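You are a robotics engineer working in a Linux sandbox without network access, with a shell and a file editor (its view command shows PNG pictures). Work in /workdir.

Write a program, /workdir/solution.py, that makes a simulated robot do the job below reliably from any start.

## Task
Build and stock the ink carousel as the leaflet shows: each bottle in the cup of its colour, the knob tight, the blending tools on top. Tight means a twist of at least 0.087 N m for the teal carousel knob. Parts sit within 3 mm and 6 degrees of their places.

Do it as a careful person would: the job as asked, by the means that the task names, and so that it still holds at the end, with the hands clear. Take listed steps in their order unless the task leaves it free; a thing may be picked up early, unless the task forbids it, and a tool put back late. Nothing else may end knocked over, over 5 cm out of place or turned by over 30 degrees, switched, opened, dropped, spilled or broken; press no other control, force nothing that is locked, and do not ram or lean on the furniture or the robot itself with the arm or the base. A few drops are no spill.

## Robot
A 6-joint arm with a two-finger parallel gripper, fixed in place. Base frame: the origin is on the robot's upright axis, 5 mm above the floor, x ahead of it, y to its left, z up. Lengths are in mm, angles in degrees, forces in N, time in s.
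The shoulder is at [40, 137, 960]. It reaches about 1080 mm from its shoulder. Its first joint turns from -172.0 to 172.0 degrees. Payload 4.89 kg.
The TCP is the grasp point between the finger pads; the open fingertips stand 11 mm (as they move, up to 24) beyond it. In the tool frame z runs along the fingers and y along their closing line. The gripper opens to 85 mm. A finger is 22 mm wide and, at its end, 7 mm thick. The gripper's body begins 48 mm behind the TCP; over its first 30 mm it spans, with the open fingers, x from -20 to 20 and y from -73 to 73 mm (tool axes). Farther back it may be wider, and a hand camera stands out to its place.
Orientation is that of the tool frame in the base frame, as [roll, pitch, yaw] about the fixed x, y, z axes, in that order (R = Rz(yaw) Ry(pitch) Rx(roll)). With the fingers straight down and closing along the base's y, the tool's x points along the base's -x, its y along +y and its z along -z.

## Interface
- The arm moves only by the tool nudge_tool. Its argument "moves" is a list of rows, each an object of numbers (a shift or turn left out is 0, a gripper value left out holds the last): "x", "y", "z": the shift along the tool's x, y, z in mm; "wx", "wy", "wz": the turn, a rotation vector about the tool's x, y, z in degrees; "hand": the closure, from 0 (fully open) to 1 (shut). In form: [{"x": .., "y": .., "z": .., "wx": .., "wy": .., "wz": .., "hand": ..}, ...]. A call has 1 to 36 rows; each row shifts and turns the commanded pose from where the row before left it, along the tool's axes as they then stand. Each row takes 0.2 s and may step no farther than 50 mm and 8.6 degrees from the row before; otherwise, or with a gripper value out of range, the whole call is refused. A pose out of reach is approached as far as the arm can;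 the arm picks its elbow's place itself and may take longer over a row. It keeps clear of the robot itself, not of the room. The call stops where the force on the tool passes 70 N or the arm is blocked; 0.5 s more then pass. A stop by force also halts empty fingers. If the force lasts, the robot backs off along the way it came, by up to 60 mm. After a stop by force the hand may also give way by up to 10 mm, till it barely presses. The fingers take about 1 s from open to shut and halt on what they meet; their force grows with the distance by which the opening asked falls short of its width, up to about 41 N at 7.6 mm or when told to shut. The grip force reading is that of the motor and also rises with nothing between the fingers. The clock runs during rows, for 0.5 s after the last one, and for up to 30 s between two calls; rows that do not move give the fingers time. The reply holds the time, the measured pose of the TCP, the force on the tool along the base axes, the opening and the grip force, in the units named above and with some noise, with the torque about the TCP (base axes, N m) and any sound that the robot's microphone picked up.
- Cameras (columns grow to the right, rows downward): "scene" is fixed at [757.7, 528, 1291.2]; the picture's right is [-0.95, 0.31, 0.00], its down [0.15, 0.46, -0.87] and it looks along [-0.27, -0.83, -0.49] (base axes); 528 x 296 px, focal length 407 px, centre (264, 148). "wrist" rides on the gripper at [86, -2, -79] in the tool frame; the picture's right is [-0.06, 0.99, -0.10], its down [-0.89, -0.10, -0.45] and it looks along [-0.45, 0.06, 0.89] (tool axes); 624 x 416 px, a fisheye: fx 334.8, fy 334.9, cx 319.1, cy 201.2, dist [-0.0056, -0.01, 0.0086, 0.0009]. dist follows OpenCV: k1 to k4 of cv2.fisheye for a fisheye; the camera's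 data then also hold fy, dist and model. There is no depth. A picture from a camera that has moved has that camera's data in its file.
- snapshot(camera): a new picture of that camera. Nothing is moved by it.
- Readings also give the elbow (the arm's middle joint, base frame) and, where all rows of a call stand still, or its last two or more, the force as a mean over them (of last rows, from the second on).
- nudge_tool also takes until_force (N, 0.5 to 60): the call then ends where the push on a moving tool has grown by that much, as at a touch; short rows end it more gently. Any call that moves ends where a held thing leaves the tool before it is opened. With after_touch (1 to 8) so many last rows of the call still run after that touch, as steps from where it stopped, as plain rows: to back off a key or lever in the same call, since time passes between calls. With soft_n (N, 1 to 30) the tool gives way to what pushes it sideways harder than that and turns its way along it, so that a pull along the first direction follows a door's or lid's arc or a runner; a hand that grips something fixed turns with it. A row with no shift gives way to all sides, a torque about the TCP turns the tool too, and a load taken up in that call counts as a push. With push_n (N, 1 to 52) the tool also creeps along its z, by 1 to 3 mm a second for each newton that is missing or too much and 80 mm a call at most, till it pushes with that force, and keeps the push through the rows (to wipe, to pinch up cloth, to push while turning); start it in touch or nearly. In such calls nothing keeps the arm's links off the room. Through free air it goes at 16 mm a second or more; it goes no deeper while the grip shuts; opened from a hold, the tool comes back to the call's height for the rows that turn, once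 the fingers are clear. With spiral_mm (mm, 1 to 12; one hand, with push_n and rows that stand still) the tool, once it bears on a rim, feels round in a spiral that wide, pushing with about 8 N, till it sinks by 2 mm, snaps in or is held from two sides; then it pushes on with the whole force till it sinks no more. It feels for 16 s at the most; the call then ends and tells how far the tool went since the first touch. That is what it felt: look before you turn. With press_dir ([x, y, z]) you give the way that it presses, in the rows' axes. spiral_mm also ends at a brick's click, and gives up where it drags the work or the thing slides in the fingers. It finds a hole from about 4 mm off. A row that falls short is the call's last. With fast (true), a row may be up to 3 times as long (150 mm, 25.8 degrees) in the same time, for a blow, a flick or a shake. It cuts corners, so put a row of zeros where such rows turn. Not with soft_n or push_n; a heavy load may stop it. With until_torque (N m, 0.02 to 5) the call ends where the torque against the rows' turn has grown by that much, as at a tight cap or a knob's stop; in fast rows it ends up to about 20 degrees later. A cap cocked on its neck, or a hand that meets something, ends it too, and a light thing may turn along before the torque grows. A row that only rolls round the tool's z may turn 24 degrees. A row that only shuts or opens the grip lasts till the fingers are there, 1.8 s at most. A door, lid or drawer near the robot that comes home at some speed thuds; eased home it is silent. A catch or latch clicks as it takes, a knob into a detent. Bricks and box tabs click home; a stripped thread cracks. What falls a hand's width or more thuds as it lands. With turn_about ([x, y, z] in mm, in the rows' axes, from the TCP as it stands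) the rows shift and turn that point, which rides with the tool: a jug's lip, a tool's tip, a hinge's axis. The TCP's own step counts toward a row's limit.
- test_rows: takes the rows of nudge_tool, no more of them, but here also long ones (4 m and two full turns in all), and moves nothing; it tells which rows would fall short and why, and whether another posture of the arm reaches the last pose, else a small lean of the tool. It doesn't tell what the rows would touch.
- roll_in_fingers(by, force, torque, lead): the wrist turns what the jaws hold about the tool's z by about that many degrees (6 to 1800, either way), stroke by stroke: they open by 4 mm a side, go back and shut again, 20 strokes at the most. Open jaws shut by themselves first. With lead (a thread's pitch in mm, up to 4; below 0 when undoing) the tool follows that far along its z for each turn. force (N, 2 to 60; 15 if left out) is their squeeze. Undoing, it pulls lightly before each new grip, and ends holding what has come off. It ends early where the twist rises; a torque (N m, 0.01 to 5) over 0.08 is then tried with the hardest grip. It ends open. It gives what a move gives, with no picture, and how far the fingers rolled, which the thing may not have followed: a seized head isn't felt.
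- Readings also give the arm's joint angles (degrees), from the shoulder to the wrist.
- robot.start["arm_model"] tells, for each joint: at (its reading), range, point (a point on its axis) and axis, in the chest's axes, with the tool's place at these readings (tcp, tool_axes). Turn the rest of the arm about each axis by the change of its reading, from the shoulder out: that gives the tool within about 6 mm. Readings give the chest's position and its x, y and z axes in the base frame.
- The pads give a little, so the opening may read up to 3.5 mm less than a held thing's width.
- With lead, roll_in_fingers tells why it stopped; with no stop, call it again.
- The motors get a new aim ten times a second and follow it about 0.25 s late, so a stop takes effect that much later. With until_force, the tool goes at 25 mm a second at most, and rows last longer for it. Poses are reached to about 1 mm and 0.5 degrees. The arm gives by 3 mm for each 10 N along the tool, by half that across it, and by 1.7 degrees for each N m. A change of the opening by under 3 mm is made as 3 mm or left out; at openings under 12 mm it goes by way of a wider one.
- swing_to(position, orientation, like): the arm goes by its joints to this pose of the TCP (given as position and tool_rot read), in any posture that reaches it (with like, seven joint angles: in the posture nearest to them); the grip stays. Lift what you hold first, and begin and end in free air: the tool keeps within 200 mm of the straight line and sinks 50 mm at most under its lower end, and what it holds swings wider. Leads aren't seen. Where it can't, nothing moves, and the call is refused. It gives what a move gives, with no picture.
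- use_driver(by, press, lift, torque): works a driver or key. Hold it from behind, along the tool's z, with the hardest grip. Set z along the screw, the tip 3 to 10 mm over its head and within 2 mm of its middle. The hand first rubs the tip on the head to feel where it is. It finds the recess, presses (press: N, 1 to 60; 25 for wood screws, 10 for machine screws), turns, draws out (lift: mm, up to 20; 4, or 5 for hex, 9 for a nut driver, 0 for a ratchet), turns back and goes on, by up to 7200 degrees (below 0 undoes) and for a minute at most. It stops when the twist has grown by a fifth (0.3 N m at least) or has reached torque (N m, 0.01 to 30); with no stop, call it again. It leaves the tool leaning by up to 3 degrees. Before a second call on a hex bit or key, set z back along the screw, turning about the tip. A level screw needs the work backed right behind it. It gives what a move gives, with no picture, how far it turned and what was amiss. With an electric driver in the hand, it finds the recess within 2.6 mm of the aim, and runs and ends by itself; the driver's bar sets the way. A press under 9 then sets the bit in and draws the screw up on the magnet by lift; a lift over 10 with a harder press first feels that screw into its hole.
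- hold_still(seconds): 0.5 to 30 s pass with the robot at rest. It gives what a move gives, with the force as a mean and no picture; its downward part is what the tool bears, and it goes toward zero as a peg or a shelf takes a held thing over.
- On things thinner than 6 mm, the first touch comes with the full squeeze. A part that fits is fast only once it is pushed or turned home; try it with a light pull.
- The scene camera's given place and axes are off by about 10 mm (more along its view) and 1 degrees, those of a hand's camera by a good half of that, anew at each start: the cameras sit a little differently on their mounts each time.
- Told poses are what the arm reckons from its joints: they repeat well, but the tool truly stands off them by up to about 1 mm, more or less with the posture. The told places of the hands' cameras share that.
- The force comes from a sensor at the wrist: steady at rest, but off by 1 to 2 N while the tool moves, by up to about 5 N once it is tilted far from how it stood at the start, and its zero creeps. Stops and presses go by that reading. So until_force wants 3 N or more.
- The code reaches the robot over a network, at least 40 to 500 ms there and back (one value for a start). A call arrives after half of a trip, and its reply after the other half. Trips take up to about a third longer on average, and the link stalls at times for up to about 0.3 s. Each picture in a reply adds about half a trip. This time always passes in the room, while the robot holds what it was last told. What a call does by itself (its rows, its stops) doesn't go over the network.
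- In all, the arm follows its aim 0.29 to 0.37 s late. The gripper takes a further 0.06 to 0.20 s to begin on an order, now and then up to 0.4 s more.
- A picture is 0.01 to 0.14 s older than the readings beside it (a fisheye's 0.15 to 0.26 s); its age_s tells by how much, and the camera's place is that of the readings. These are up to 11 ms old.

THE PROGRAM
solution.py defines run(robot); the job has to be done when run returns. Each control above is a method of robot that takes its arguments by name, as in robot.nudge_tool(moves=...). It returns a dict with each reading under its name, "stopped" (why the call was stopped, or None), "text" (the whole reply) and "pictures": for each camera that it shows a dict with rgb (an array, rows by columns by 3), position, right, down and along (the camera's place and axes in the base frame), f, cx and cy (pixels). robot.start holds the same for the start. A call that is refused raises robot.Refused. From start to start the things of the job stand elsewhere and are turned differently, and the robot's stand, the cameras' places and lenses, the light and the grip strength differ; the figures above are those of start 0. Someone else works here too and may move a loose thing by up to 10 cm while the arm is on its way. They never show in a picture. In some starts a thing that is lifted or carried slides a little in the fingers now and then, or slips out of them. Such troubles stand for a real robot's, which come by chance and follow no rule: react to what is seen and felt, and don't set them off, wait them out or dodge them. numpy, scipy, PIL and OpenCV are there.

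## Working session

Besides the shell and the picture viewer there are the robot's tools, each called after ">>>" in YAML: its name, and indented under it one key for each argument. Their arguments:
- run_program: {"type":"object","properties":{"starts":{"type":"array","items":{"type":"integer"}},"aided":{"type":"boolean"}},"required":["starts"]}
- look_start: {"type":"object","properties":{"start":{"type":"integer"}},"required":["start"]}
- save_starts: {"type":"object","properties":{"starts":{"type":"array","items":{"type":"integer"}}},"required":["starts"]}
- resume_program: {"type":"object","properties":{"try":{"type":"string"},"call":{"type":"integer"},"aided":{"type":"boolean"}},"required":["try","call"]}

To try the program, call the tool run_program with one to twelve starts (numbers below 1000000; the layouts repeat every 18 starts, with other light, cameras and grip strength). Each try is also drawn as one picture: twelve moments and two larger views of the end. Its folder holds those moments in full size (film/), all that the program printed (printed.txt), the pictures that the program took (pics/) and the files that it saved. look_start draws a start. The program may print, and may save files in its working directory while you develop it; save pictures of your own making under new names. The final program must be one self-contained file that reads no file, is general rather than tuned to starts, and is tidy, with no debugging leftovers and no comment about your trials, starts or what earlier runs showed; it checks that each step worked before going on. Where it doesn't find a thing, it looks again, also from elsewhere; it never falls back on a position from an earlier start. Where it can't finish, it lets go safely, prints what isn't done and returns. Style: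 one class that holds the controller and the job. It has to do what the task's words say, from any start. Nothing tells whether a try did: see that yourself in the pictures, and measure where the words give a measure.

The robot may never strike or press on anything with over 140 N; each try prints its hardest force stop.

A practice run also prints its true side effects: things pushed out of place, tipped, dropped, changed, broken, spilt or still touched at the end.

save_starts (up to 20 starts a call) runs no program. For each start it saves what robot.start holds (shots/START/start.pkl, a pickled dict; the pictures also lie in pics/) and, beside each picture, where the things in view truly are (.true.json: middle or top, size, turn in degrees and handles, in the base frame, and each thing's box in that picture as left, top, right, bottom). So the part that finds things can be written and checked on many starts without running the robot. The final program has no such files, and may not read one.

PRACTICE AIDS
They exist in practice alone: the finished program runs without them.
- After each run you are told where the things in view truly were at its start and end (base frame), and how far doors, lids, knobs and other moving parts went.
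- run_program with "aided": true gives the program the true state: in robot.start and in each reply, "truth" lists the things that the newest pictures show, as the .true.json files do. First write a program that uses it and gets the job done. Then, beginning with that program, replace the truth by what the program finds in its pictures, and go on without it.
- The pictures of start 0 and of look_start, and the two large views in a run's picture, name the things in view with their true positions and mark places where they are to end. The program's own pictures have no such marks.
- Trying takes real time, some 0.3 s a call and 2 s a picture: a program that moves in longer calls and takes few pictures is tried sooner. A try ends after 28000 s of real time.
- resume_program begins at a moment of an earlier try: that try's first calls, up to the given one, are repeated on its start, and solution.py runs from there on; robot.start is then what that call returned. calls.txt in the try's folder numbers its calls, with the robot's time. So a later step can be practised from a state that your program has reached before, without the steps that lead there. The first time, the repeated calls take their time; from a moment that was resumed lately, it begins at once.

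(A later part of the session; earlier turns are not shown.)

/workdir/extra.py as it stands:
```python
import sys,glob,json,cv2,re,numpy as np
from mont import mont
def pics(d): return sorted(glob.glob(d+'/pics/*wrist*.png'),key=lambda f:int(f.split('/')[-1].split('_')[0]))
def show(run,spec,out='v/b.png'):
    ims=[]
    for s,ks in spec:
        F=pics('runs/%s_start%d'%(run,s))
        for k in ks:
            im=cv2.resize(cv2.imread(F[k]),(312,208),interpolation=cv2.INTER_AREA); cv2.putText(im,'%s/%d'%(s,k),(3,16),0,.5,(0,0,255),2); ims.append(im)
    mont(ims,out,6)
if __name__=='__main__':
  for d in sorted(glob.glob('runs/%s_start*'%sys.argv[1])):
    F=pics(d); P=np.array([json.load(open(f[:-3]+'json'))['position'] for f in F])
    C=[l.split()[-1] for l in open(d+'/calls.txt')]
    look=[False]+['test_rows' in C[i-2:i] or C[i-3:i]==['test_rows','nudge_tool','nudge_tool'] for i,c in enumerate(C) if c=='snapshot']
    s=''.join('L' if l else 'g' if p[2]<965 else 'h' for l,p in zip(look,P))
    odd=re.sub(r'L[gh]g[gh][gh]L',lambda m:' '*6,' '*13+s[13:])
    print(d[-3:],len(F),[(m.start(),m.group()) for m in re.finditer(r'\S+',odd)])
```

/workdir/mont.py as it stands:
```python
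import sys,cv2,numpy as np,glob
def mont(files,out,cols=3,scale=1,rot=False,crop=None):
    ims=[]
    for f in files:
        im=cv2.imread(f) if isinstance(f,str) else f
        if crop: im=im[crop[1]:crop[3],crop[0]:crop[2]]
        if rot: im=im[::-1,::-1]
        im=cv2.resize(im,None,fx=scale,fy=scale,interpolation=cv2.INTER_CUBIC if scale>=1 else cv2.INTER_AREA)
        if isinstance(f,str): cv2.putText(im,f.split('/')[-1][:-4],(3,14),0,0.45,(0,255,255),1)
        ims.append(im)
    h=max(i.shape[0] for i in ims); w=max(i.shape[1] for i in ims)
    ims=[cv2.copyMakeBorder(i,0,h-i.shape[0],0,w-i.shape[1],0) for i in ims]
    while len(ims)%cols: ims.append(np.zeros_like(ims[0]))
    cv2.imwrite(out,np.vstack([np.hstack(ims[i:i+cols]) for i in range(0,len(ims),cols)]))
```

View /workdir/v/b.png

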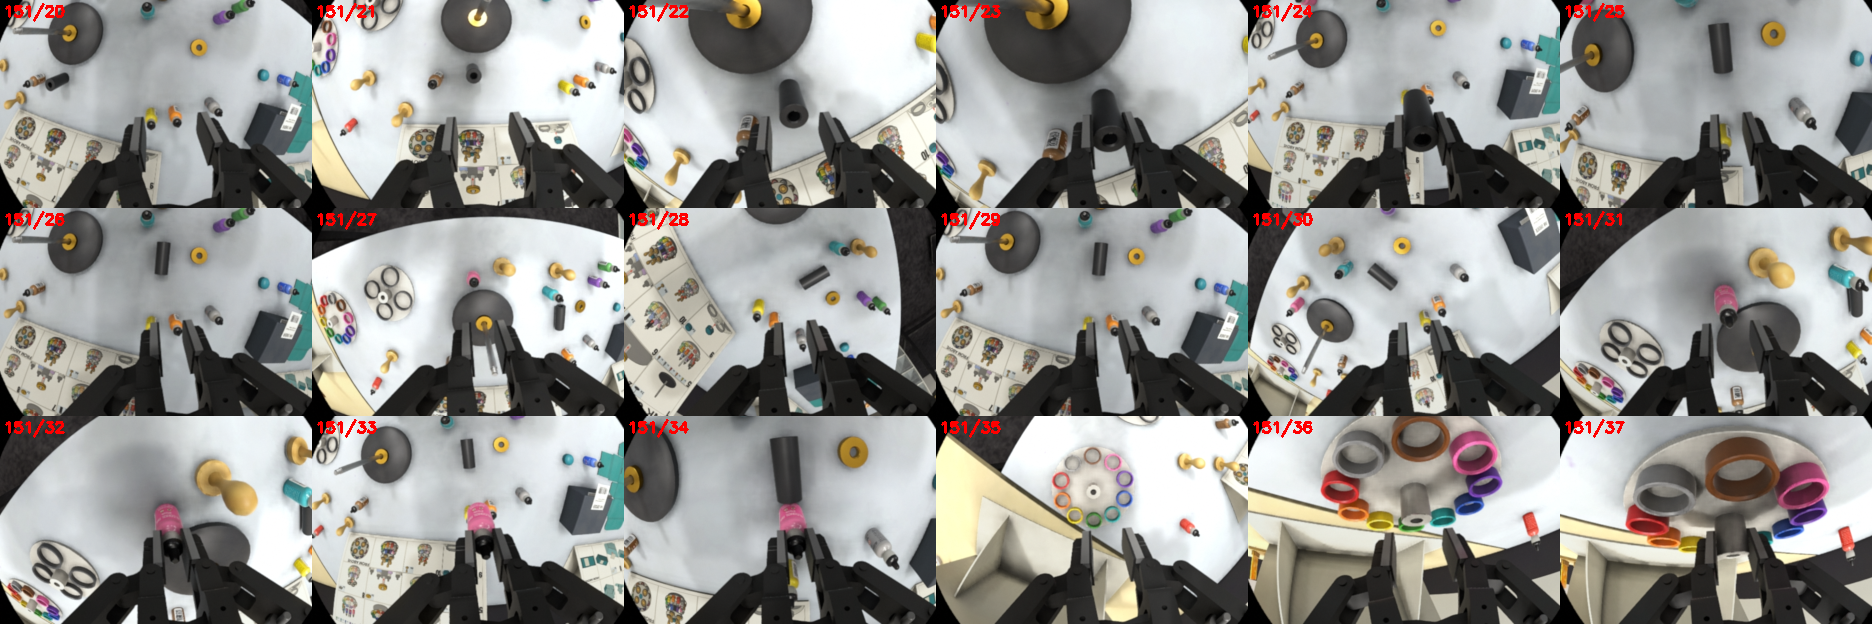

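>>> run_program:
  starts: [153,154,155,156,157,158,159,160,161]

```text
start 153: the program ran to its end; ended at 1567 s after 750 calls; force stops 0; side effects: none; picture: runs/049_start153/film.png
truly, at the start (base frame, mm): carousel foot middle [355.0, -672.0, 828.0], turned -131.0 degrees; large carousel tray middle [174.0, -743.0, 763.0], turned -118.0 degrees; black spacer tube middle [247.0, -842.0, 775.0], turned -96.0 degrees; small carousel tray middle [37.0, -863.0, 759.0], turned 124.0 degrees; brass glide ring middle [584.0, -255.0, 750.0], turned 156.0 degrees; brass glide ring middle [558.0, -440.0, 750.0], turned -43.0 degrees; sealed red ink bottle middle [372.0, -902.0, 780.0], turned -65.0 degrees; sealed orange ink bottle middle [103.0, -982.0, 780.0], turned -98.0 degrees; sealed yellow ink bottle middle [177.0, -910.0, 780.0], turned 38.0 degrees; sealed green ink bottle middle [292.0, -802.0, 780.0], turned -27.0 degrees; sealed teal ink bottle middle [565.0, -384.0, 780.0], turned -122.0 degrees; sealed blue ink bottle middle [371.0, -798.0, 780.0], turned 158.0 degrees; sealed purple ink bottle middle [206.0, -979.0, 780.0], turned -117.0 degrees; sealed pink ink bottle middle [668.0, -543.0, 780.0], turned 52.0 degrees; sealed brown ink bottle middle [719.0, -430.0, 780.0], turned 36.0 degrees; sealed grey ink bottle middle [571.0, -509.0, 780.0], turned 5.0 degrees
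truly, at the end (base frame, mm): carousel foot middle [354.0, -672.0, 828.0], turned -132.0 degrees; large carousel tray middle [354.0, -672.0, 787.0], turned -111.0 degrees; black spacer tube middle [354.0, -672.0, 834.0], turned -89.0 degrees; small carousel tray middle [354.0, -672.0, 886.0], turned 150.0 degrees; sealed red ink bottle middle [295.0, -649.0, 809.0], turned -68.0 degrees; sealed orange ink bottle middle [293.0, -688.0, 809.0], turned -77.0 degrees; sealed yellow ink bottle middle [315.0, -721.0, 809.0], turned 108.0 degrees; sealed green ink bottle middle [352.0, -735.0, 809.0], turned -75.0 degrees; sealed teal ink bottle middle [389.0, -725.0, 809.0], turned -168.0 degrees; sealed blue ink bottle middle [414.0, -695.0, 809.0], turned 165.0 degrees; sealed purple ink bottle middle [416.0, -656.0, 809.0], turned -102.0 degrees; sealed pink ink bottle middle [395.0, -623.0, 809.0], turned 30.0 degrees; sealed brown ink bottle middle [358.0, -608.0, 809.0], turned 60.0 degrees; sealed grey ink bottle middle [320.0, -619.0, 809.0], turned -33.0 degrees; wooden blending tool middle [345.0, -633.0, 913.0], turned -174.0 degrees; wooden blending tool middle [364.0, -712.0, 913.0], turned 172.0 degrees
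The knob is tight at 0.34 N m.
The carousel is built and stocked.

start 154: the program ran to its end; ended at 1261 s after 680 calls; force stops 0; side effects: none; picture: runs/049_start154/film.png
truly, at the start (base frame, mm): carousel foot middle [376.0, -564.0, 824.0], turned -140.0 degrees; large carousel tray middle [182.0, -666.0, 753.0], turned -135.0 degrees; black spacer tube middle [335.0, -926.0, 766.0], turned 129.0 degrees; small carousel tray middle [3.0, -778.0, 749.0], turned -126.0 degrees; brass glide ring middle [704.0, -409.0, 739.0], turned 178.0 degrees; sealed red ink bottle middle [515.0, -514.0, 772.0], turned -151.0 degrees; sealed orange ink bottle middle [584.0, -366.0, 772.0], turned -35.0 degrees; sealed yellow ink bottle middle [447.0, -661.0, 772.0], turned 99.0 degrees; sealed green ink bottle middle [253.0, -913.0, 772.0], turned 41.0 degrees; sealed teal ink bottle middle [239.0, -514.0, 772.0], turned 90.0 degrees; sealed blue ink bottle middle [317.0, -402.0, 772.0], turned -31.0 degrees; sealed purple ink bottle middle [135.0, -988.0, 772.0], turned -97.0 degrees; sealed pink ink bottle middle [566.0, -215.0, 772.0], turned 67.0 degrees; sealed brown ink bottle middle [493.0, -552.0, 772.0], turned -136.0 degrees; sealed grey ink bottle middle [283.0, -776.0, 772.0], turned 150.0 degrees; wooden blending tool middle [430.0, -381.0, 773.0], turned 154.0 degrees
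truly, at the end (base frame, mm): carousel foot middle [376.0, -564.0, 824.0], turned -140.0 degrees; large carousel tray middle [375.0, -563.0, 779.0], turned -119.0 degrees; black spacer tube middle [376.0, -564.0, 830.0], turned 138.0 degrees; small carousel tray middle [375.0, -564.0, 886.0], turned -90.0 degrees; sealed red ink bottle middle [316.0, -530.0, 803.0], turned -153.0 degrees; sealed orange ink bottle middle [306.0, -571.0, 803.0], turned -32.0 degrees; sealed yellow ink bottle middle [324.0, -610.0, 803.0], turned 161.0 degrees; sealed teal ink bottle middle [403.0, -625.0, 803.0], turned 77.0 degrees; sealed purple ink bottle middle [443.0, -555.0, 803.0], turned -91.0 degrees; sealed pink ink bottle middle [425.0, -517.0, 803.0], turned 21.0 degrees; sealed brown ink bottle middle [389.0, -496.0, 803.0], turned -40.0 degrees; sealed grey ink bottle middle [347.0, -500.0, 803.0], turned 138.0 degrees; wooden blending tool middle [407.0, -534.0, 916.0], turned 145.0 degrees; wooden blending tool middle [344.0, -596.0, 916.0], turned 162.0 degrees; wooden blending tool middle [406.0, -596.0, 916.0], turned -22.0 degrees; wooden blending tool middle [344.0, -533.0, 916.0], turned 21.0 degrees
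The knob is tight at 0.32 N m.
The carousel is built and stocked.

start 155: the program ran to its end; ended at 1335 s after 736 calls; force stops 0; side effects: none; picture: runs/049_start155/film.png
truly, at the start (base frame, mm): carousel foot middle [582.0, -430.0, 827.0], turned -115.0 degrees; large carousel tray middle [338.0, -754.0, 761.0], turned -106.0 degrees; black spacer tube middle [457.0, -432.0, 773.0], turned -50.0 degrees; small carousel tray middle [453.0, -624.0, 757.0], turned -114.0 degrees; brass glide ring middle [675.0, -164.0, 747.0], turned -7.0 degrees; sealed red ink bottle middle [603.0, -672.0, 778.0], turned -45.0 degrees; sealed orange ink bottle middle [754.0, -440.0, 778.0], turned -156.0 degrees; sealed yellow ink bottle middle [658.0, -613.0, 778.0], turned -148.0 degrees; sealed green ink bottle middle [642.0, -268.0, 778.0], turned 72.0 degrees; sealed teal ink bottle middle [690.0, -112.0, 778.0], turned 67.0 degrees; sealed blue ink bottle middle [535.0, -179.0, 778.0], turned 40.0 degrees; sealed purple ink bottle middle [523.0, -325.0, 778.0], turned -81.0 degrees; sealed pink ink bottle middle [584.0, -849.0, 778.0], turned -41.0 degrees; sealed brown ink bottle middle [808.0, -232.0, 778.0], turned 72.0 degrees; sealed grey ink bottle middle [526.0, -828.0, 778.0], turned 110.0 degrees; wooden blending tool middle [811.0, -292.0, 780.0], turned -161.0 degrees
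truly, at the end (base frame, mm): carousel foot middle [582.0, -429.0, 827.0], turned -116.0 degrees; large carousel tray middle [582.0, -428.0, 785.0], turned -81.0 degrees; black spacer tube middle [582.0, -429.0, 833.0], turned -41.0 degrees; small carousel tray middle [582.0, -429.0, 885.0], turned -97.0 degrees; sealed red ink bottle middle [518.0, -438.0, 807.0], turned -28.0 degrees; sealed orange ink bottle middle [536.0, -473.0, 807.0], turned -118.0 degrees; sealed yellow ink bottle middle [571.0, -491.0, 807.0], turned 130.0 degrees; sealed green ink bottle middle [611.0, -486.0, 807.0], turned 7.0 degrees; sealed teal ink bottle middle [639.0, -458.0, 807.0], turned 22.0 degrees; sealed purple ink bottle middle [628.0, -383.0, 807.0], turned -46.0 degrees; sealed pink ink bottle middle [592.0, -365.0, 807.0], turned -26.0 degrees; sealed brown ink bottle middle [553.0, -372.0, 807.0], turned 109.0 degrees; sealed grey ink bottle middle [525.0, -399.0, 807.0], turned 128.0 degrees; wooden blending tool middle [607.0, -460.0, 913.0], turned 174.0 degrees; wooden blending tool middle [550.0, -454.0, 913.0], turned -38.0 degrees; wooden blending tool middle [615.0, -404.0, 913.0], turned 145.0 degrees
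The knob is tight at 0.44 N m.
The carousel is built and stocked.

start 156: the program ran to its end; ended at 1331 s after 723 calls; force stops 0; side effects: none; picture: runs/049_start156/film.png
truly, at the start (base frame, mm): carousel foot middle [350.0, -654.0, 811.0], turned 134.0 degrees; large carousel tray middle [-25.0, -755.0, 748.0], turned -145.0 degrees; black spacer tube middle [707.0, -478.0, 760.0], turned -137.0 degrees; small carousel tray middle [175.0, -719.0, 744.0], turned -144.0 degrees; brass glide ring middle [495.0, -561.0, 735.0], turned 172.0 degrees; brass glide ring middle [376.0, -456.0, 735.0], turned 148.0 degrees; sealed red ink bottle middle [400.0, -527.0, 764.0], turned 151.0 degrees; sealed orange ink bottle middle [618.0, -522.0, 764.0], turned 44.0 degrees; sealed yellow ink bottle middle [586.0, -563.0, 764.0], turned -65.0 degrees; sealed green ink bottle middle [142.0, -888.0, 764.0], turned 89.0 degrees; sealed teal ink bottle middle [24.0, -912.0, 764.0], turned 29.0 degrees; sealed blue ink bottle middle [382.0, -786.0, 764.0], turned -34.0 degrees; sealed purple ink bottle middle [213.0, -1009.0, 764.0], turned -43.0 degrees; sealed pink ink bottle middle [698.0, -307.0, 764.0], turned -120.0 degrees; sealed brown ink bottle middle [638.0, -399.0, 764.0], turned 95.0 degrees; sealed grey ink bottle middle [573.0, -684.0, 764.0], turned -41.0 degrees
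truly, at the end (base frame, mm): carousel foot middle [351.0, -654.0, 811.0], turned 134.0 degrees; large carousel tray middle [351.0, -655.0, 771.0], turned -111.0 degrees; black spacer tube middle [351.0, -655.0, 817.0], turned 176.0 degrees; small carousel tray middle [351.0, -654.0, 867.0], turned -135.0 degrees; sealed red ink bottle middle [294.0, -633.0, 793.0], turned 151.0 degrees; sealed orange ink bottle middle [291.0, -671.0, 793.0], turned 65.0 degrees; sealed green ink bottle middle [349.0, -716.0, 793.0], turned 52.0 degrees; sealed teal ink bottle middle [385.0, -706.0, 793.0], turned -177.0 degrees; sealed blue ink bottle middle [409.0, -676.0, 793.0], turned -27.0 degrees; sealed purple ink bottle middle [410.0, -639.0, 793.0], turned -35.0 degrees; sealed pink ink bottle middle [390.0, -607.0, 793.0], turned -159.0 degrees; sealed brown ink bottle middle [354.0, -593.0, 793.0], turned 118.0 degrees; sealed grey ink bottle middle [318.0, -603.0, 793.0], turned -72.0 degrees; wooden blending tool middle [351.0, -615.0, 894.0], turned 99.0 degrees; wooden blending tool middle [390.0, -655.0, 894.0], turned -84.0 degrees; wooden blending tool middle [311.0, -655.0, 894.0], turned 11.0 degrees
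The knob is tight at 0.35 N m.
The carousel is built and stocked.

start 157: the program ran to its end; ended at 423 s after 237 calls; force stops 0; side effects: none; picture: runs/049_start157/film.png
truly, at the start (base frame, mm): carousel foot middle [433.0, -639.0, 829.0], turned -138.0 degrees; large carousel tray middle [255.0, -697.0, 763.0], turned -166.0 degrees; black spacer tube middle [186.0, -974.0, 775.0], turned 114.0 degrees; small carousel tray middle [53.0, -828.0, 759.0], turned 147.0 degrees; brass glide ring middle [599.0, -477.0, 749.0], turned -26.0 degrees; brass glide ring middle [644.0, -653.0, 749.0], turned -71.0 degrees; sealed red ink bottle middle [714.0, -604.0, 780.0], turned -5.0 degrees; sealed orange ink bottle middle [298.0, -905.0, 780.0], turned 92.0 degrees; sealed yellow ink bottle middle [329.0, -509.0, 780.0], turned -108.0 degrees; sealed green ink bottle middle [493.0, -541.0, 780.0], turned 47.0 degrees; sealed teal ink bottle middle [85.0, -956.0, 780.0], turned -122.0 degrees; sealed blue ink bottle middle [274.0, -860.0, 780.0], turned -133.0 degrees; sealed purple ink bottle middle [487.0, -461.0, 780.0], turned 138.0 degrees; sealed pink ink bottle middle [787.0, -661.0, 780.0], turned 125.0 degrees; sealed brown ink bottle middle [395.0, -481.0, 780.0], turned -69.0 degrees; sealed grey ink bottle middle [642.0, -575.0, 780.0], turned 106.0 degrees
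truly, at the end (base frame, mm): carousel foot middle [434.0, -639.0, 829.0], turned -138.0 degrees; large carousel tray middle [434.0, -639.0, 787.0], turned -157.0 degrees; black spacer tube middle [186.0, -974.0, 775.0], turned 114.0 degrees; small carousel tray middle [53.0, -828.0, 759.0], turned 147.0 degrees; brass glide ring middle [599.0, -477.0, 749.0], turned -26.0 degrees; sealed red ink bottle middle [714.0, -604.0, 780.0], turned -5.0 degrees; sealed orange ink bottle middle [298.0, -905.0, 780.0], turned 92.0 degrees; sealed yellow ink bottle middle [329.0, -509.0, 780.0], turned -108.0 degrees; sealed green ink bottle middle [493.0, -541.0, 780.0], turned 47.0 degrees; sealed teal ink bottle middle [85.0, -956.0, 780.0], turned -122.0 degrees; sealed blue ink bottle middle [274.0, -860.0, 780.0], turned -133.0 degrees; sealed purple ink bottle middle [487.0, -461.0, 780.0], turned 138.0 degrees; sealed pink ink bottle middle [825.0, -731.0, 757.0], turned 28.0 degrees; sealed brown ink bottle middle [395.0, -481.0, 780.0], turned -69.0 degrees; sealed grey ink bottle middle [642.0, -575.0, 780.0], turned 106.0 degrees; wooden blending tool middle [384.0, -797.0, 782.0], turned 124.0 degrees
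Stopped: the pink bottle is not to be found
Not done, still to be put in place: small tray, spacer, tool, tool, tool, tool, brown bottle, blue bottle, purple bottle, red bottle, green bottle, yellow bottle, teal bottle, grey bottle, orange bottle, pink bottle, ring, knob

start 158: the program ran to its end; ended at 1601 s after 734 calls; force stops 0; side effects: none; picture: runs/049_start158/film.png
truly, at the start (base frame, mm): carousel foot middle [208.0, -508.0, 824.0], turned 91.0 degrees; large carousel tray middle [78.0, -691.0, 758.0], turned -128.0 degrees; black spacer tube middle [34.0, -950.0, 770.0], turned -47.0 degrees; small carousel tray middle [-92.0, -819.0, 754.0], turned -155.0 degrees; brass glide ring middle [686.0, -347.0, 745.0], turned -52.0 degrees; brass glide ring middle [696.0, -593.0, 745.0], turned 79.0 degrees; sealed red ink bottle middle [573.0, -465.0, 775.0], turned -167.0 degrees; sealed orange ink bottle middle [473.0, -369.0, 775.0], turned 164.0 degrees; sealed yellow ink bottle middle [676.0, -670.0, 775.0], turned 28.0 degrees; sealed green ink bottle middle [128.0, -821.0, 775.0], turned -111.0 degrees; sealed teal ink bottle middle [529.0, -407.0, 775.0], turned -116.0 degrees; sealed blue ink bottle middle [341.0, -615.0, 775.0], turned -11.0 degrees; sealed purple ink bottle middle [500.0, -316.0, 775.0], turned 51.0 degrees; sealed pink ink bottle middle [294.0, -798.0, 775.0], turned -128.0 degrees; sealed brown ink bottle middle [433.0, -688.0, 775.0], turned 84.0 degrees; sealed grey ink bottle middle [308.0, -410.0, 775.0], turned -16.0 degrees
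truly, at the end (base frame, mm): carousel foot middle [209.0, -507.0, 824.0], turned 91.0 degrees; large carousel tray middle [209.0, -506.0, 782.0], turned -121.0 degrees; black spacer tube middle [209.0, -507.0, 830.0], turned -37.0 degrees; small carousel tray middle [209.0, -507.0, 882.0], turned -136.0 degrees; sealed red ink bottle middle [154.0, -473.0, 805.0], turned 163.0 degrees; sealed orange ink bottle middle [145.0, -512.0, 805.0], turned 172.0 degrees; sealed green ink bottle middle [195.0, -570.0, 805.0], turned -151.0 degrees; sealed teal ink bottle middle [234.0, -566.0, 805.0], turned -164.0 degrees; sealed blue ink bottle middle [264.0, -539.0, 805.0], turned -14.0 degrees; sealed purple ink bottle middle [273.0, -500.0, 805.0], turned 57.0 degrees; sealed pink ink bottle middle [258.0, -464.0, 805.0], turned -131.0 degrees; sealed brown ink bottle middle [224.0, -444.0, 805.0], turned 125.0 degrees; sealed grey ink bottle middle [184.0, -447.0, 805.0], turned -48.0 degrees; wooden blending tool middle [168.0, -505.0, 910.0], turned -110.0 degrees; wooden blending tool middle [211.0, -466.0, 910.0], turned 102.0 degrees; wooden blending tool middle [251.0, -508.0, 910.0], turned -39.0 degrees
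The knob is tight at 0.41 N m.
The carousel is built and stocked.

start 159: the program ran to its end; ended at 1382 s after 769 calls; force stops 0; side effects: none; picture: runs/049_start159/film.png
truly, at the start (base frame, mm): carousel foot middle [442.0, -547.0, 831.0], turned -71.0 degrees; large carousel tray middle [110.0, -772.0, 760.0], turned -129.0 degrees; black spacer tube middle [455.0, -408.0, 773.0], turned 93.0 degrees; small carousel tray middle [275.0, -722.0, 756.0], turned -153.0 degrees; brass glide ring middle [836.0, -281.0, 746.0], turned -42.0 degrees; brass glide ring middle [628.0, -394.0, 746.0], turned -102.0 degrees; sealed red ink bottle middle [626.0, -664.0, 779.0], turned 111.0 degrees; sealed orange ink bottle middle [562.0, -618.0, 779.0], turned 139.0 degrees; sealed yellow ink bottle middle [716.0, -577.0, 779.0], turned -78.0 degrees; sealed green ink bottle middle [758.0, -511.0, 779.0], turned -19.0 degrees; sealed teal ink bottle middle [731.0, -354.0, 779.0], turned 112.0 degrees; sealed blue ink bottle middle [289.0, -894.0, 779.0], turned 15.0 degrees; sealed purple ink bottle middle [596.0, -488.0, 779.0], turned -154.0 degrees; sealed pink ink bottle middle [535.0, -724.0, 779.0], turned 99.0 degrees; sealed brown ink bottle middle [507.0, -637.0, 779.0], turned -29.0 degrees; sealed grey ink bottle middle [652.0, -588.0, 779.0], turned -162.0 degrees
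truly, at the end (base frame, mm): carousel foot middle [442.0, -548.0, 831.0], turned -71.0 degrees; large carousel tray middle [442.0, -548.0, 786.0], turned -95.0 degrees; black spacer tube middle [442.0, -548.0, 837.0], turned 93.0 degrees; small carousel tray middle [442.0, -548.0, 893.0], turned -136.0 degrees; sealed red ink bottle middle [374.0, -542.0, 810.0], turned 107.0 degrees; sealed orange ink bottle middle [385.0, -583.0, 810.0], turned 179.0 degrees; sealed yellow ink bottle middle [417.0, -611.0, 810.0], turned -159.0 degrees; sealed green ink bottle middle [459.0, -615.0, 810.0], turned -78.0 degrees; sealed teal ink bottle middle [495.0, -593.0, 810.0], turned 81.0 degrees; sealed blue ink bottle middle [511.0, -554.0, 810.0], turned -19.0 degrees; sealed purple ink bottle middle [501.0, -512.0, 810.0], turned -123.0 degrees; sealed pink ink bottle middle [470.0, -485.0, 810.0], turned 96.0 degrees; sealed brown ink bottle middle [427.0, -481.0, 810.0], turned -15.0 degrees; sealed grey ink bottle middle [391.0, -503.0, 810.0], turned -174.0 degrees; wooden blending tool middle [442.0, -592.0, 923.0], turned 27.0 degrees; wooden blending tool middle [444.0, -504.0, 923.0], turned -138.0 degrees
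The knob is tight at 0.30 N m.
The carousel is built and stocked.

start 160: the program ran to its end; ended at 2069 s after 927 calls; force stops 1, the hardest at 128 N; side effects: none; picture: runs/049_start160/film.png
truly, at the start (base frame, mm): carousel foot middle [648.0, -203.0, 822.0], turned 71.0 degrees; large carousel tray middle [550.0, -423.0, 749.0], turned -69.0 degrees; black spacer tube middle [500.0, -259.0, 763.0], turned -19.0 degrees; small carousel tray middle [505.0, -633.0, 745.0], turned -174.0 degrees; brass glide ring middle [637.0, 122.0, 735.0], turned -34.0 degrees; sealed red ink bottle middle [577.0, 47.0, 769.0], turned 67.0 degrees; sealed orange ink bottle middle [528.0, 1.0, 769.0], turned 64.0 degrees; sealed yellow ink bottle middle [627.0, -33.0, 769.0], turned -61.0 degrees; sealed green ink bottle middle [710.0, -412.0, 769.0], turned 120.0 degrees; sealed teal ink bottle middle [709.0, 230.0, 769.0], turned -89.0 degrees; sealed blue ink bottle middle [656.0, -603.0, 769.0], turned -19.0 degrees; sealed purple ink bottle middle [741.0, -608.0, 769.0], turned 39.0 degrees; sealed pink ink bottle middle [698.0, 158.0, 769.0], turned -117.0 degrees; sealed brown ink bottle middle [798.0, -240.0, 769.0], turned 140.0 degrees; sealed grey ink bottle middle [678.0, -532.0, 769.0], turned -61.0 degrees; wooden blending tool middle [593.0, -702.0, 771.0], turned 51.0 degrees
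truly, at the end (base frame, mm): carousel foot middle [648.0, -203.0, 822.0], turned 70.0 degrees; large carousel tray middle [648.0, -203.0, 776.0], turned -42.0 degrees; black spacer tube middle [648.0, -203.0, 829.0], turned -2.0 degrees; small carousel tray middle [647.0, -203.0, 886.0], turned -136.0 degrees; sealed red ink bottle middle [602.0, -256.0, 801.0], turned 70.0 degrees; sealed orange ink bottle middle [641.0, -273.0, 801.0], turned 110.0 degrees; sealed yellow ink bottle middle [684.0, -264.0, 801.0], turned -131.0 degrees; sealed green ink bottle middle [713.0, -231.0, 801.0], turned 115.0 degrees; sealed teal ink bottle middle [717.0, -187.0, 801.0], turned -122.0 degrees; sealed blue ink bottle middle [695.0, -150.0, 801.0], turned 33.0 degrees; sealed purple ink bottle middle [656.0, -133.0, 801.0], turned 70.0 degrees; sealed pink ink bottle middle [613.0, -141.0, 801.0], turned -141.0 degrees; sealed brown ink bottle middle [584.0, -174.0, 801.0], turned 126.0 degrees; sealed grey ink bottle middle [579.0, -218.0, 801.0], turned -49.0 degrees; wooden blending tool middle [693.0, -204.0, 917.0], turned 70.0 degrees; wooden blending tool middle [603.0, -202.0, 917.0], turned -132.0 degrees
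The knob is tight at 0.27 N m.
The carousel is built and stocked.

start 161: the program ran to its end; ended at 1465 s after 754 calls; force stops 0; side effects: none; picture: runs/049_start161/film.png
truly, at the start (base frame, mm): carousel foot middle [386.0, -558.0, 836.0], turned -33.0 degrees; large carousel tray middle [170.0, -689.0, 766.0], turned -115.0 degrees; black spacer tube middle [278.0, -891.0, 779.0], turned 26.0 degrees; small carousel tray middle [-9.0, -789.0, 762.0], turned 130.0 degrees; brass glide ring middle [618.0, -487.0, 752.0], turned 154.0 degrees; brass glide ring middle [600.0, -225.0, 752.0], turned 92.0 degrees; sealed red ink bottle middle [97.0, -873.0, 784.0], turned -29.0 degrees; sealed orange ink bottle middle [368.0, -790.0, 784.0], turned 74.0 degrees; sealed yellow ink bottle middle [751.0, -547.0, 784.0], turned -99.0 degrees; sealed green ink bottle middle [589.0, -442.0, 784.0], turned 21.0 degrees; sealed teal ink bottle middle [528.0, -645.0, 784.0], turned -84.0 degrees; sealed blue ink bottle middle [368.0, -413.0, 784.0], turned 40.0 degrees; sealed purple ink bottle middle [61.0, -966.0, 784.0], turned 139.0 degrees; sealed pink ink bottle middle [448.0, -672.0, 784.0], turned -87.0 degrees; sealed brown ink bottle middle [476.0, -437.0, 784.0], turned -74.0 degrees; sealed grey ink bottle middle [580.0, -606.0, 784.0], turned 52.0 degrees
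truly, at the end (base frame, mm): carousel foot middle [387.0, -558.0, 836.0], turned -33.0 degrees; large carousel tray middle [387.0, -558.0, 791.0], turned -91.0 degrees; black spacer tube middle [387.0, -558.0, 842.0], turned 34.0 degrees; small carousel tray middle [387.0, -558.0, 897.0], turned 165.0 degrees; sealed red ink bottle middle [319.0, -556.0, 815.0], turned 15.0 degrees; sealed orange ink bottle middle [331.0, -596.0, 815.0], turned 137.0 degrees; sealed green ink bottle middle [406.0, -623.0, 815.0], turned -25.0 degrees; sealed teal ink bottle middle [441.0, -599.0, 815.0], turned -91.0 degrees; sealed blue ink bottle middle [454.0, -559.0, 815.0], turned 58.0 degrees; sealed purple ink bottle middle [442.0, -519.0, 815.0], turned 156.0 degrees; sealed pink ink bottle middle [408.0, -493.0, 815.0], turned -88.0 degrees; sealed brown ink bottle middle [367.0, -492.0, 815.0], turned -13.0 degrees; sealed grey ink bottle middle [332.0, -517.0, 815.0], turned 38.0 degrees; wooden blending tool middle [425.0, -535.0, 927.0], turned 131.0 degrees; wooden blending tool middle [350.0, -579.0, 927.0], turned -46.0 degrees; wooden blending tool middle [366.0, -520.0, 927.0], turned -60.0 degrees
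The knob is tight at 0.25 N m.
The carousel is built and stocked.
```

```bash
cd /workdir && python extra.py 049; ls runs/049_start160; cat calls.py; head -5 runs/049_start160/calls.txt; grep -v "nudge_tool$\|snapshot$\|test_rows$\|hold_still$" runs/049_start160/calls.txt | head; python -c "
from extra import show
show('049',[(157,list(range(25,55)))])" || ls runs/049_start157/pics | wc -l
```

```text
153 142 [(13, 'L'), (20, 'LgghhgL'), (99, 'LLL'), (132, 'L'), (139, 'LLL')]
154 140 [(13, 'L'), (98, 'LLL'), (137, 'LLL')]
155 142 [(13, 'LLgghggL'), (99, 'LLL'), (138, 'LLLL')]
156 142 [(13, 'LLggggggL'), (100, 'LLL'), (139, 'LLL')]
157 67 [(13, 'L'), (26, 'LgghLLLLLLLLLLLLLLLLLLLLLLLLLLLLLLLLLLLLL')]
158 141 [(13, 'L'), (86, 'LgghhhL'), (99, 'LLL'), (138, 'LLL')]
159 155 [(13, 'L'), (92, 'LggLLLL'), (105, 'LLL'), (114, 'LL'), (152, 'LLL')]
160 200 [(13, 'L'), (26, 'LgghLLL'), (93, 'LggLLLLLgghLLLL'), (114, 'LLLLLLLLLLLLLLLLLLLLLLLL'), (144, 'LLL'), (153, 'LgLLLL'), (183, 'LgghLLLL'), (197, 'LLL')]
161 148 [(13, 'L'), (98, 'LLL'), (131, 'LgghLLLL'), (145, 'LLL')]
calls.txt
film
film.png
pics
printed.txt
solution.py
import sys
d,a,b=sys.argv[1],int(sys.argv[2]),int(sys.argv[3])
k=0; out=''
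for l in open('runs/%s/calls.txt'%d):
    w=l.split()
    if w[-1]=='snapshot':
        k+=1
        if a<=k<=b: out+='\n[pic %d call %s t %s]'%(k,w[0],w[1])
    elif a<=k<b: out+=' '+w[-1][0]+('%.1f'%(float(w[1])-t) if len(sys.argv)>4 else '')
    t=float(w[1])
print(out)
1 0.4 s test_rows
2 4.1 s nudge_tool
3 4.6 s snapshot
4 5.5 s test_rows
5 8.2 s nudge_tool
```

```bash
cd /workdir && cat src/30_survey.py
```

```text
    # ---------------------------------------------------------------- taking stock

    def look_from(self, eye, rot):
        """A view from this camera place, reached high over everything; None if the arm can't get there."""
        goal = eye - rot @ CAMERA_IN_TOOL
        height = max(min(self.position[2], self.table + SURVEY_HEIGHT - 95), goal[2])
        way = [(np.r_[self.position[:2], max(self.position[2], goal[2] - 60)], self.rot)]
        apart = wrap(azimuth_of(goal) - azimuth_of(self.position))
        if abs(apart) > 50:
            between = azimuth_of(self.position) + apart / 2
            way.append((polar(600, between, height), pointing(between)))
        if height > goal[2] + 30:
            way.append((polar(min(np.hypot(*goal[:2]), 720), azimuth_of(goal), height), rot))
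        way.append((goal, rot))
        return self.snap() if self.reachable(way) and self.move(way) else None

    def survey(self, shift):
        """Views of the whole table: a near arc that looks outward and a far arc that looks down."""
        scene = self.robot.start['pictures']['scene']
        eye, along = np.array(scene['position']), np.array(scene['along'])
        centre = azimuth_of(eye + along * (self.table - eye[2]) / along[2]) + shift
        ends = max(centre - 55, LAST_AZIMUTH), centre + 55
        stops = [(540, a, a + skew, pitch) for a, skew, pitch in
                 zip(np.linspace(*ends, 6), (0, -40, 40, -40, 40, -20), (-10, 5, 5, 5, 5, -10))]
        stops += [(850, a, a + 130, -20) for a in np.linspace(ends[1] - 8, ends[0] - 3, 6)]
        if azimuth_of(self.position) > centre:
            stops = stops[5::-1] + stops[:5:-1]
        views = []
        for radius, azimuth, heading, pitch in stops:
            for retreat in (0, 6, 12):
                view = self.look_from(polar(radius, azimuth + retreat, self.table + SURVEY_HEIGHT),
                                      pointing(heading + retreat, pitch))
                if view is not None:
                    views.append(view)
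                    break
        return views

    def overlaps(self, part, others):
        """Whether a part would take up room that another has."""
        points = self.surface(part)
        return any(self.apart(part, other) < self.footprint(other, part)
                   or self.distance(other, points).min() < -2.5 for other in others)

    def coloured_right(self, part, views, others=()):
        """Whether the part's place shows the colour of its chief material; None if that is out of sight."""
        material, centre, spread = LOOKS[part.kind]
        seen = self.colours(part, views, others).get(material)
        return None if seen is None else bool(np.linalg.norm((seen - centre) / spread) < 1)

    def find(self, models, views, count, others, area=WORKSPACE):
        """Up to `count` parts that the views show resting like the models, apart from the others; the surest first."""
        found = []
        for model in models:
            perched = self.rise(model) > 2
            freedom = np.diag([4.0, 4, 4, 10, 10, 4]) if perched else self.on_table(model)
            reaches = (10, 10, 7, 7, 5, 3, 2, 1.3, 1) if perched and model.kind in CUPS else (2, 1.3, 1)
            for guess in self.candidates(model, views, count + (2 if model.kind in CUPS else 8), others, area):
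                showing = self.showing(guess, views)
                if showing and (perched or not self.overlaps(guess, others)):
                    part = self.fit([guess], showing, freedom, others, reaches)[0]
                    part.merit = self.support(part, showing, others)[0]
                    if part.merit > SURE_SUPPORT[part.kind] and self.coloured_right(part, showing, others):
                        found.append(part)
        chosen = []
        for part in sorted(found, key=lambda p: -p.merit):
            if len(chosen) < count and not self.overlaps(part, [*others, *chosen]):
                chosen.append(part)
        return chosen

    def measure_table(self, views):
        """Finds the table's height and the kit's size from the tall parts, which look much alike at any size."""
        trials = []
        for height in TABLE_HEIGHTS:
            self.table, parts = height, []
            for kind, count in (('spacer', 1), ('tool', 3), ('bottle', 7)):
                parts += self.candidates(self.resting(kind), views, count, parts)
            trials.append((sum(part.merit for part in parts), height, parts))
        _, self.table, parts = max(trials, key=lambda trial: trial[0])
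        self.calibrate_by_parts(views, parts, (3, 2, 1.3))

    def find_all(self, views):
        """Adds the parts that aren't known yet; tells whether the kit is complete."""
        for toppled, (kind, count) in product((False, True), KIT.items()):
            wanted = count - len(self.of_kind(kind))
            if wanted:
                models = [self.resting(kind, tilt=tilt) for tilt in (TOPPLED_TILTS.get(kind, ()) if toppled else (0,))]
                self.parts += self.find(models, views, wanted, self.parts)
        return len(self.parts) == sum(KIT.values())

    def of_kind(self, kind):
        return [part for part in self.parts if part.kind == kind]

    def others(self, *parts):
        """The parts whose places are known, but for these."""
        return [other for other in self.parts if not other.lost and not any(other is part for part in parts)]

    @staticmethod
    def name_inks(colours):
        """Gives each colour the name of an ink, no name twice."""
        misses = (np.array(colours)[:, None] - np.array(list(INKS.values()))) * HUE
        return [list(INKS)[i] for i in linear_sum_assignment((misses ** 2).sum(2))[1]]

    def ink_of(self, bottle, views):
        seen = self.colours(bottle, self.showing(bottle, views) or views, self.others(bottle))
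        return seen.get('shoulder', seen.get('ink', np.zeros(3)))

    def name_cups(self, tray, views):
        seen = self.colours(tray, self.showing(tray, views) or views, self.others(tray))
        return self.name_inks([seen.get('cup %d' % i, np.zeros(3)) + [0.2, 0, 0] for i in range(len(INKS))])

    def take_stock(self):
        """Finds and names every part of the kit."""
        views = []
        for shift in (0, 14, -14):
            views += self.survey(shift)
            self.parts = []
            self.calibrate_by_features(views)
            self.measure_table(views)
            if self.find_all(views[-12:]) or self.find_all(views):
                break
        else:
            raise RuntimeError('not found: ' + ', '.join(k for k in KIT if len(self.of_kind(k)) < KIT[k]))
        self.calibrate_by_parts(views, self.parts, (1.3, 1))
        bottles, (tray,), (self.foot,) = map(self.of_kind, ('bottle', 'large tray', 'foot'))
        colours = [self.ink_of(bottle, views) for bottle in bottles]
        for bottle, colour, ink in zip(bottles, colours, self.name_inks(colours)):
            bottle.colour, bottle.ink, bottle.name = colour, ink, ink + ' bottle'
        tray.cups = self.name_cups(tray, views)
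        self.foot.mounted = True
        places = [part.base[:2] for part in self.parts]
        by_robot = [polar(350, azimuth_of(place) + angle)[:2] for place in places for angle in (-40, 40)]
        self.work_area = ConvexHull(places).equations
        self.open_area = ConvexHull(places + by_robot).equations

    # ---------------------------------------------------------------- keeping track

    def look_at(self, point, aside=0.0):
        """A view of a point from above with the hand empty; `aside` moves the camera round the robot, in mm."""
        radius = np.hypot(*point[:2])
        for retreat in (0, 50, 100, 160):
            eye = polar(np.clip(radius - 60, 470 + retreat / 2, 800 - retreat),
                        max(azimuth_of(point) + np.degrees(aside / radius), LAST_AZIMUTH - 5 + retreat / 12),
                        self.clear_height() + 115)
            # Tall things may stand beyond the parts.
            eye[2] = np.interp(outside(self.open_area, eye), (30, 130), (eye[2], self.table + SURVEY_HEIGHT))
            ahead = point - eye + polar(25, azimuth_of(point))
            heading = azimuth_of(point) + np.clip(wrap(azimuth_of(ahead) - azimuth_of(point)), -70, 70)
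            slant = np.degrees(np.arctan2(ahead @ polar(1, heading), -ahead[2]))
            view = self.look_from(eye, pointing(heading, slant - 24))
            if view is not None:
                return view
        raise RuntimeError('the arm finds no place to look from')

    def carousel(self):
        return [part for part in self.parts if part.mounted]

    def in_place(self, part, view):
        """Whether the view shows the part where it is thought to be; None if too little of it is in sight."""
        others = self.others(part)
        merit, length = self.support(part, [view], others)
        if length < 30 or length < 0.35 * self.support(part, [view])[1]:
            return None
        if merit < SURE_SUPPORT[part.kind] - 0.05:
            return False
        return bool(merit > 2 * LEAST_SUPPORT) or self.coloured_right(part, [view], others)

    def refit(self, group, views, freedom, reaches=(3, 2, 1.3, 1), pivot=None):
        """Updates a group's poses from views; gives the shift of its first part."""
        before = group[0].base
        for part, fitted in zip(group, self.fit(group, views, freedom, self.others(*group), reaches, pivot)):
            part.base, part.rot = fitted.base, fitted.rot
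        return group[0].base - before

    def review(self, view, point):
        """Checks the loose parts round a point against a view and marks those that have gone."""
        for part in self.others(*self.carousel()):
            if np.linalg.norm((part.base - point)[:2]) < 230 and self.showing(part, [view]):
                pose = part.base, part.rot
                self.refit([part], [view], self.on_table(part))
                there = self.in_place(part, view)
                if not there:
                    part.base, part.rot = pose
                    part.lost = there is not None

    def recognise(self, found, views):
        """Takes a find for the lost part that it is most like, if any."""
        lost = [part for part in self.of_kind(found.kind) if part.lost]
        misses = [self.apart(part, found) / 2000 for part in lost]
        if found.kind == 'bottle':
            misses = [np.linalg.norm((part.colour - self.ink_of(found, views)) * HUE) / 0.4 for part in lost]
        if lost and min(misses) < 1:
            part = lost[np.argmin(misses)]
            part.base, part.rot, part.lost = found.base, found.rot, False
            if part.kind == 'large tray':
                self.align_cups(part, views)

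    def align_cups(self, tray, views):
        """Turns the large tray's model by whole cups till their colours are where the views show them."""
        seen = self.name_cups(tray, views)
        votes = np.bincount([(seen.index(ink) - i) % len(seen) for i, ink in enumerate(tray.cups)])
        if votes.max() >= 4:
            tray.rot = tray.rot @ turn(UP * 360 * votes.argmax() / len(seen))

    def search(self, views, area=WORKSPACE, ledges=()):
        """Looks for the lost parts in these views: on the table, or else on or against ledges of these heights."""
        for kind in KIT:
            # A tray may lie askew on top of anything.
            for heights in [(0,), (10, 22), (35, 50)] if kind in CUPS else [ledges or (0,)]:
                lost = sum(part.lost for part in self.of_kind(kind))
                poses = list(product((0, *TOPPLED_TILTS.get(kind, ())), heights))
                poses += [(tilt, 3) for tilt in LEANING_TILTS.get(kind, ()) if ledges]
                models = [self.resting(kind, tilt=tilt, rise=rise) for tilt, rise in poses if lost]
                for found in self.find(models, views, lost + 1, self.others(), area):
                    if outside(self.work_area, self.middle(found)) < STRAY:
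                        self.recognise(found, views)

    def look_round(self, point):
        return [self.look_at(point, aside) for aside in (-130, 0, 130)]

    def find_strays(self):
        """Looks for each lost part round where it was."""
        for part in self.parts:
            if part.lost:
                point = np.r_[self.middle(part)[:2], self.table]
                views = self.look_round(point)
                self.review(views[1], point)
                self.search(views, around(point))

    def find_lost(self, part):
        """Finds a lost part again: round where it was, on or against the trays and foot, then anywhere."""
        self.find_strays()
        for shift, reach in ((0, 250), (14, np.inf)):
            for carrier in self.others():
                if part.lost and part.kind not in CUPS and carrier.kind in LEDGES and self.apart(part, carrier) < reach:
                    area = around(carrier.base, self.shapes[carrier.kind].radius * self.scale + 45)
                    ledges = [self.rise(carrier) + height * self.scale for height in LEDGES[carrier.kind]]
                    self.search(self.look_round(carrier.base), area, ledges)
            if part.lost:
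                self.search(self.survey(shift))
        if part.lost:
            raise RuntimeError('the %s is not to be found' % part.name)

    def inspect(self, part):
        """A view from above that shows a loose part where it now is."""
        for aside in (0, 0, 60, -60, 120):
            if part.lost:
                self.find_lost(part)
            view = self.look_at(self.middle(part), aside)
            self.review(view, part.base)
            if not part.lost:
                self.find_strays()
            if not part.lost:
                return view
        raise RuntimeError('the %s is not to be made out' % part.name)

    def top_tray(self):
        """The carousel's highest tray, or its foot while it has none."""
        trays = [part for part in self.carousel() if part.kind in CUPS]
        return max(trays, key=lambda tray: tray.base[2], default=self.foot)

    def reseat(self):
        """Lines the carousel's parts up with its top tray."""
        self.foot.base = np.r_[self.top_tray().base[:2], self.foot.base[2]]
        for part in sorted(self.carousel(), key=lambda mounted: mounted.base[2])[1:]:
            part.base = self.seat_place(part.seat)

    def track_carousel(self, views, carrier, rise=0.0):
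        """Updates the carousel's place from the outlines of the foot or a tray, and of what sits on that."""
        group = [carrier] + [part for part in self.carousel() if part is not self.foot and part.seat.carrier is carrier]
        shift = self.refit(group, views, self.on_table(carrier, rise), (5, 3, 2, 1.3, 1))
        for part in self.others(*group):
            if part.mounted:
                part.base = part.base + shift

    def find_carousel(self):
        """Looks for the carousel round where it was, after it has been moved or its tray has spun."""
        top, point = self.top_tray(), self.middle(self.foot)
        model = placed(top, UP * top.base[2], np.eye(3))
        for found in self.candidates(model, self.look_round(point), 1, (), around(point)):
            if found.merit > 0.2:
                top.base, top.rot = found.base, found.rot
                self.reseat()

    def inspect_carousel(self, aside=0.0):
        """Looks at the carousel from above; tells whether it was found."""
        for again in range(3):
            if again:
                self.find_carousel()
            self.carousel_view = view = self.look_at(self.middle(self.foot), aside)
            self.foot.base, top = np.r_[self.foot.base[:2], self.table], self.top_tray()
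            self.reseat()
            self.track_carousel([view], top)
            if self.in_place(top, view):
                if top.kind == 'large tray':
                    self.align_cups(top, [view])
                self.reseat()
                self.review(view, self.foot.base)
                return True
        return False
```

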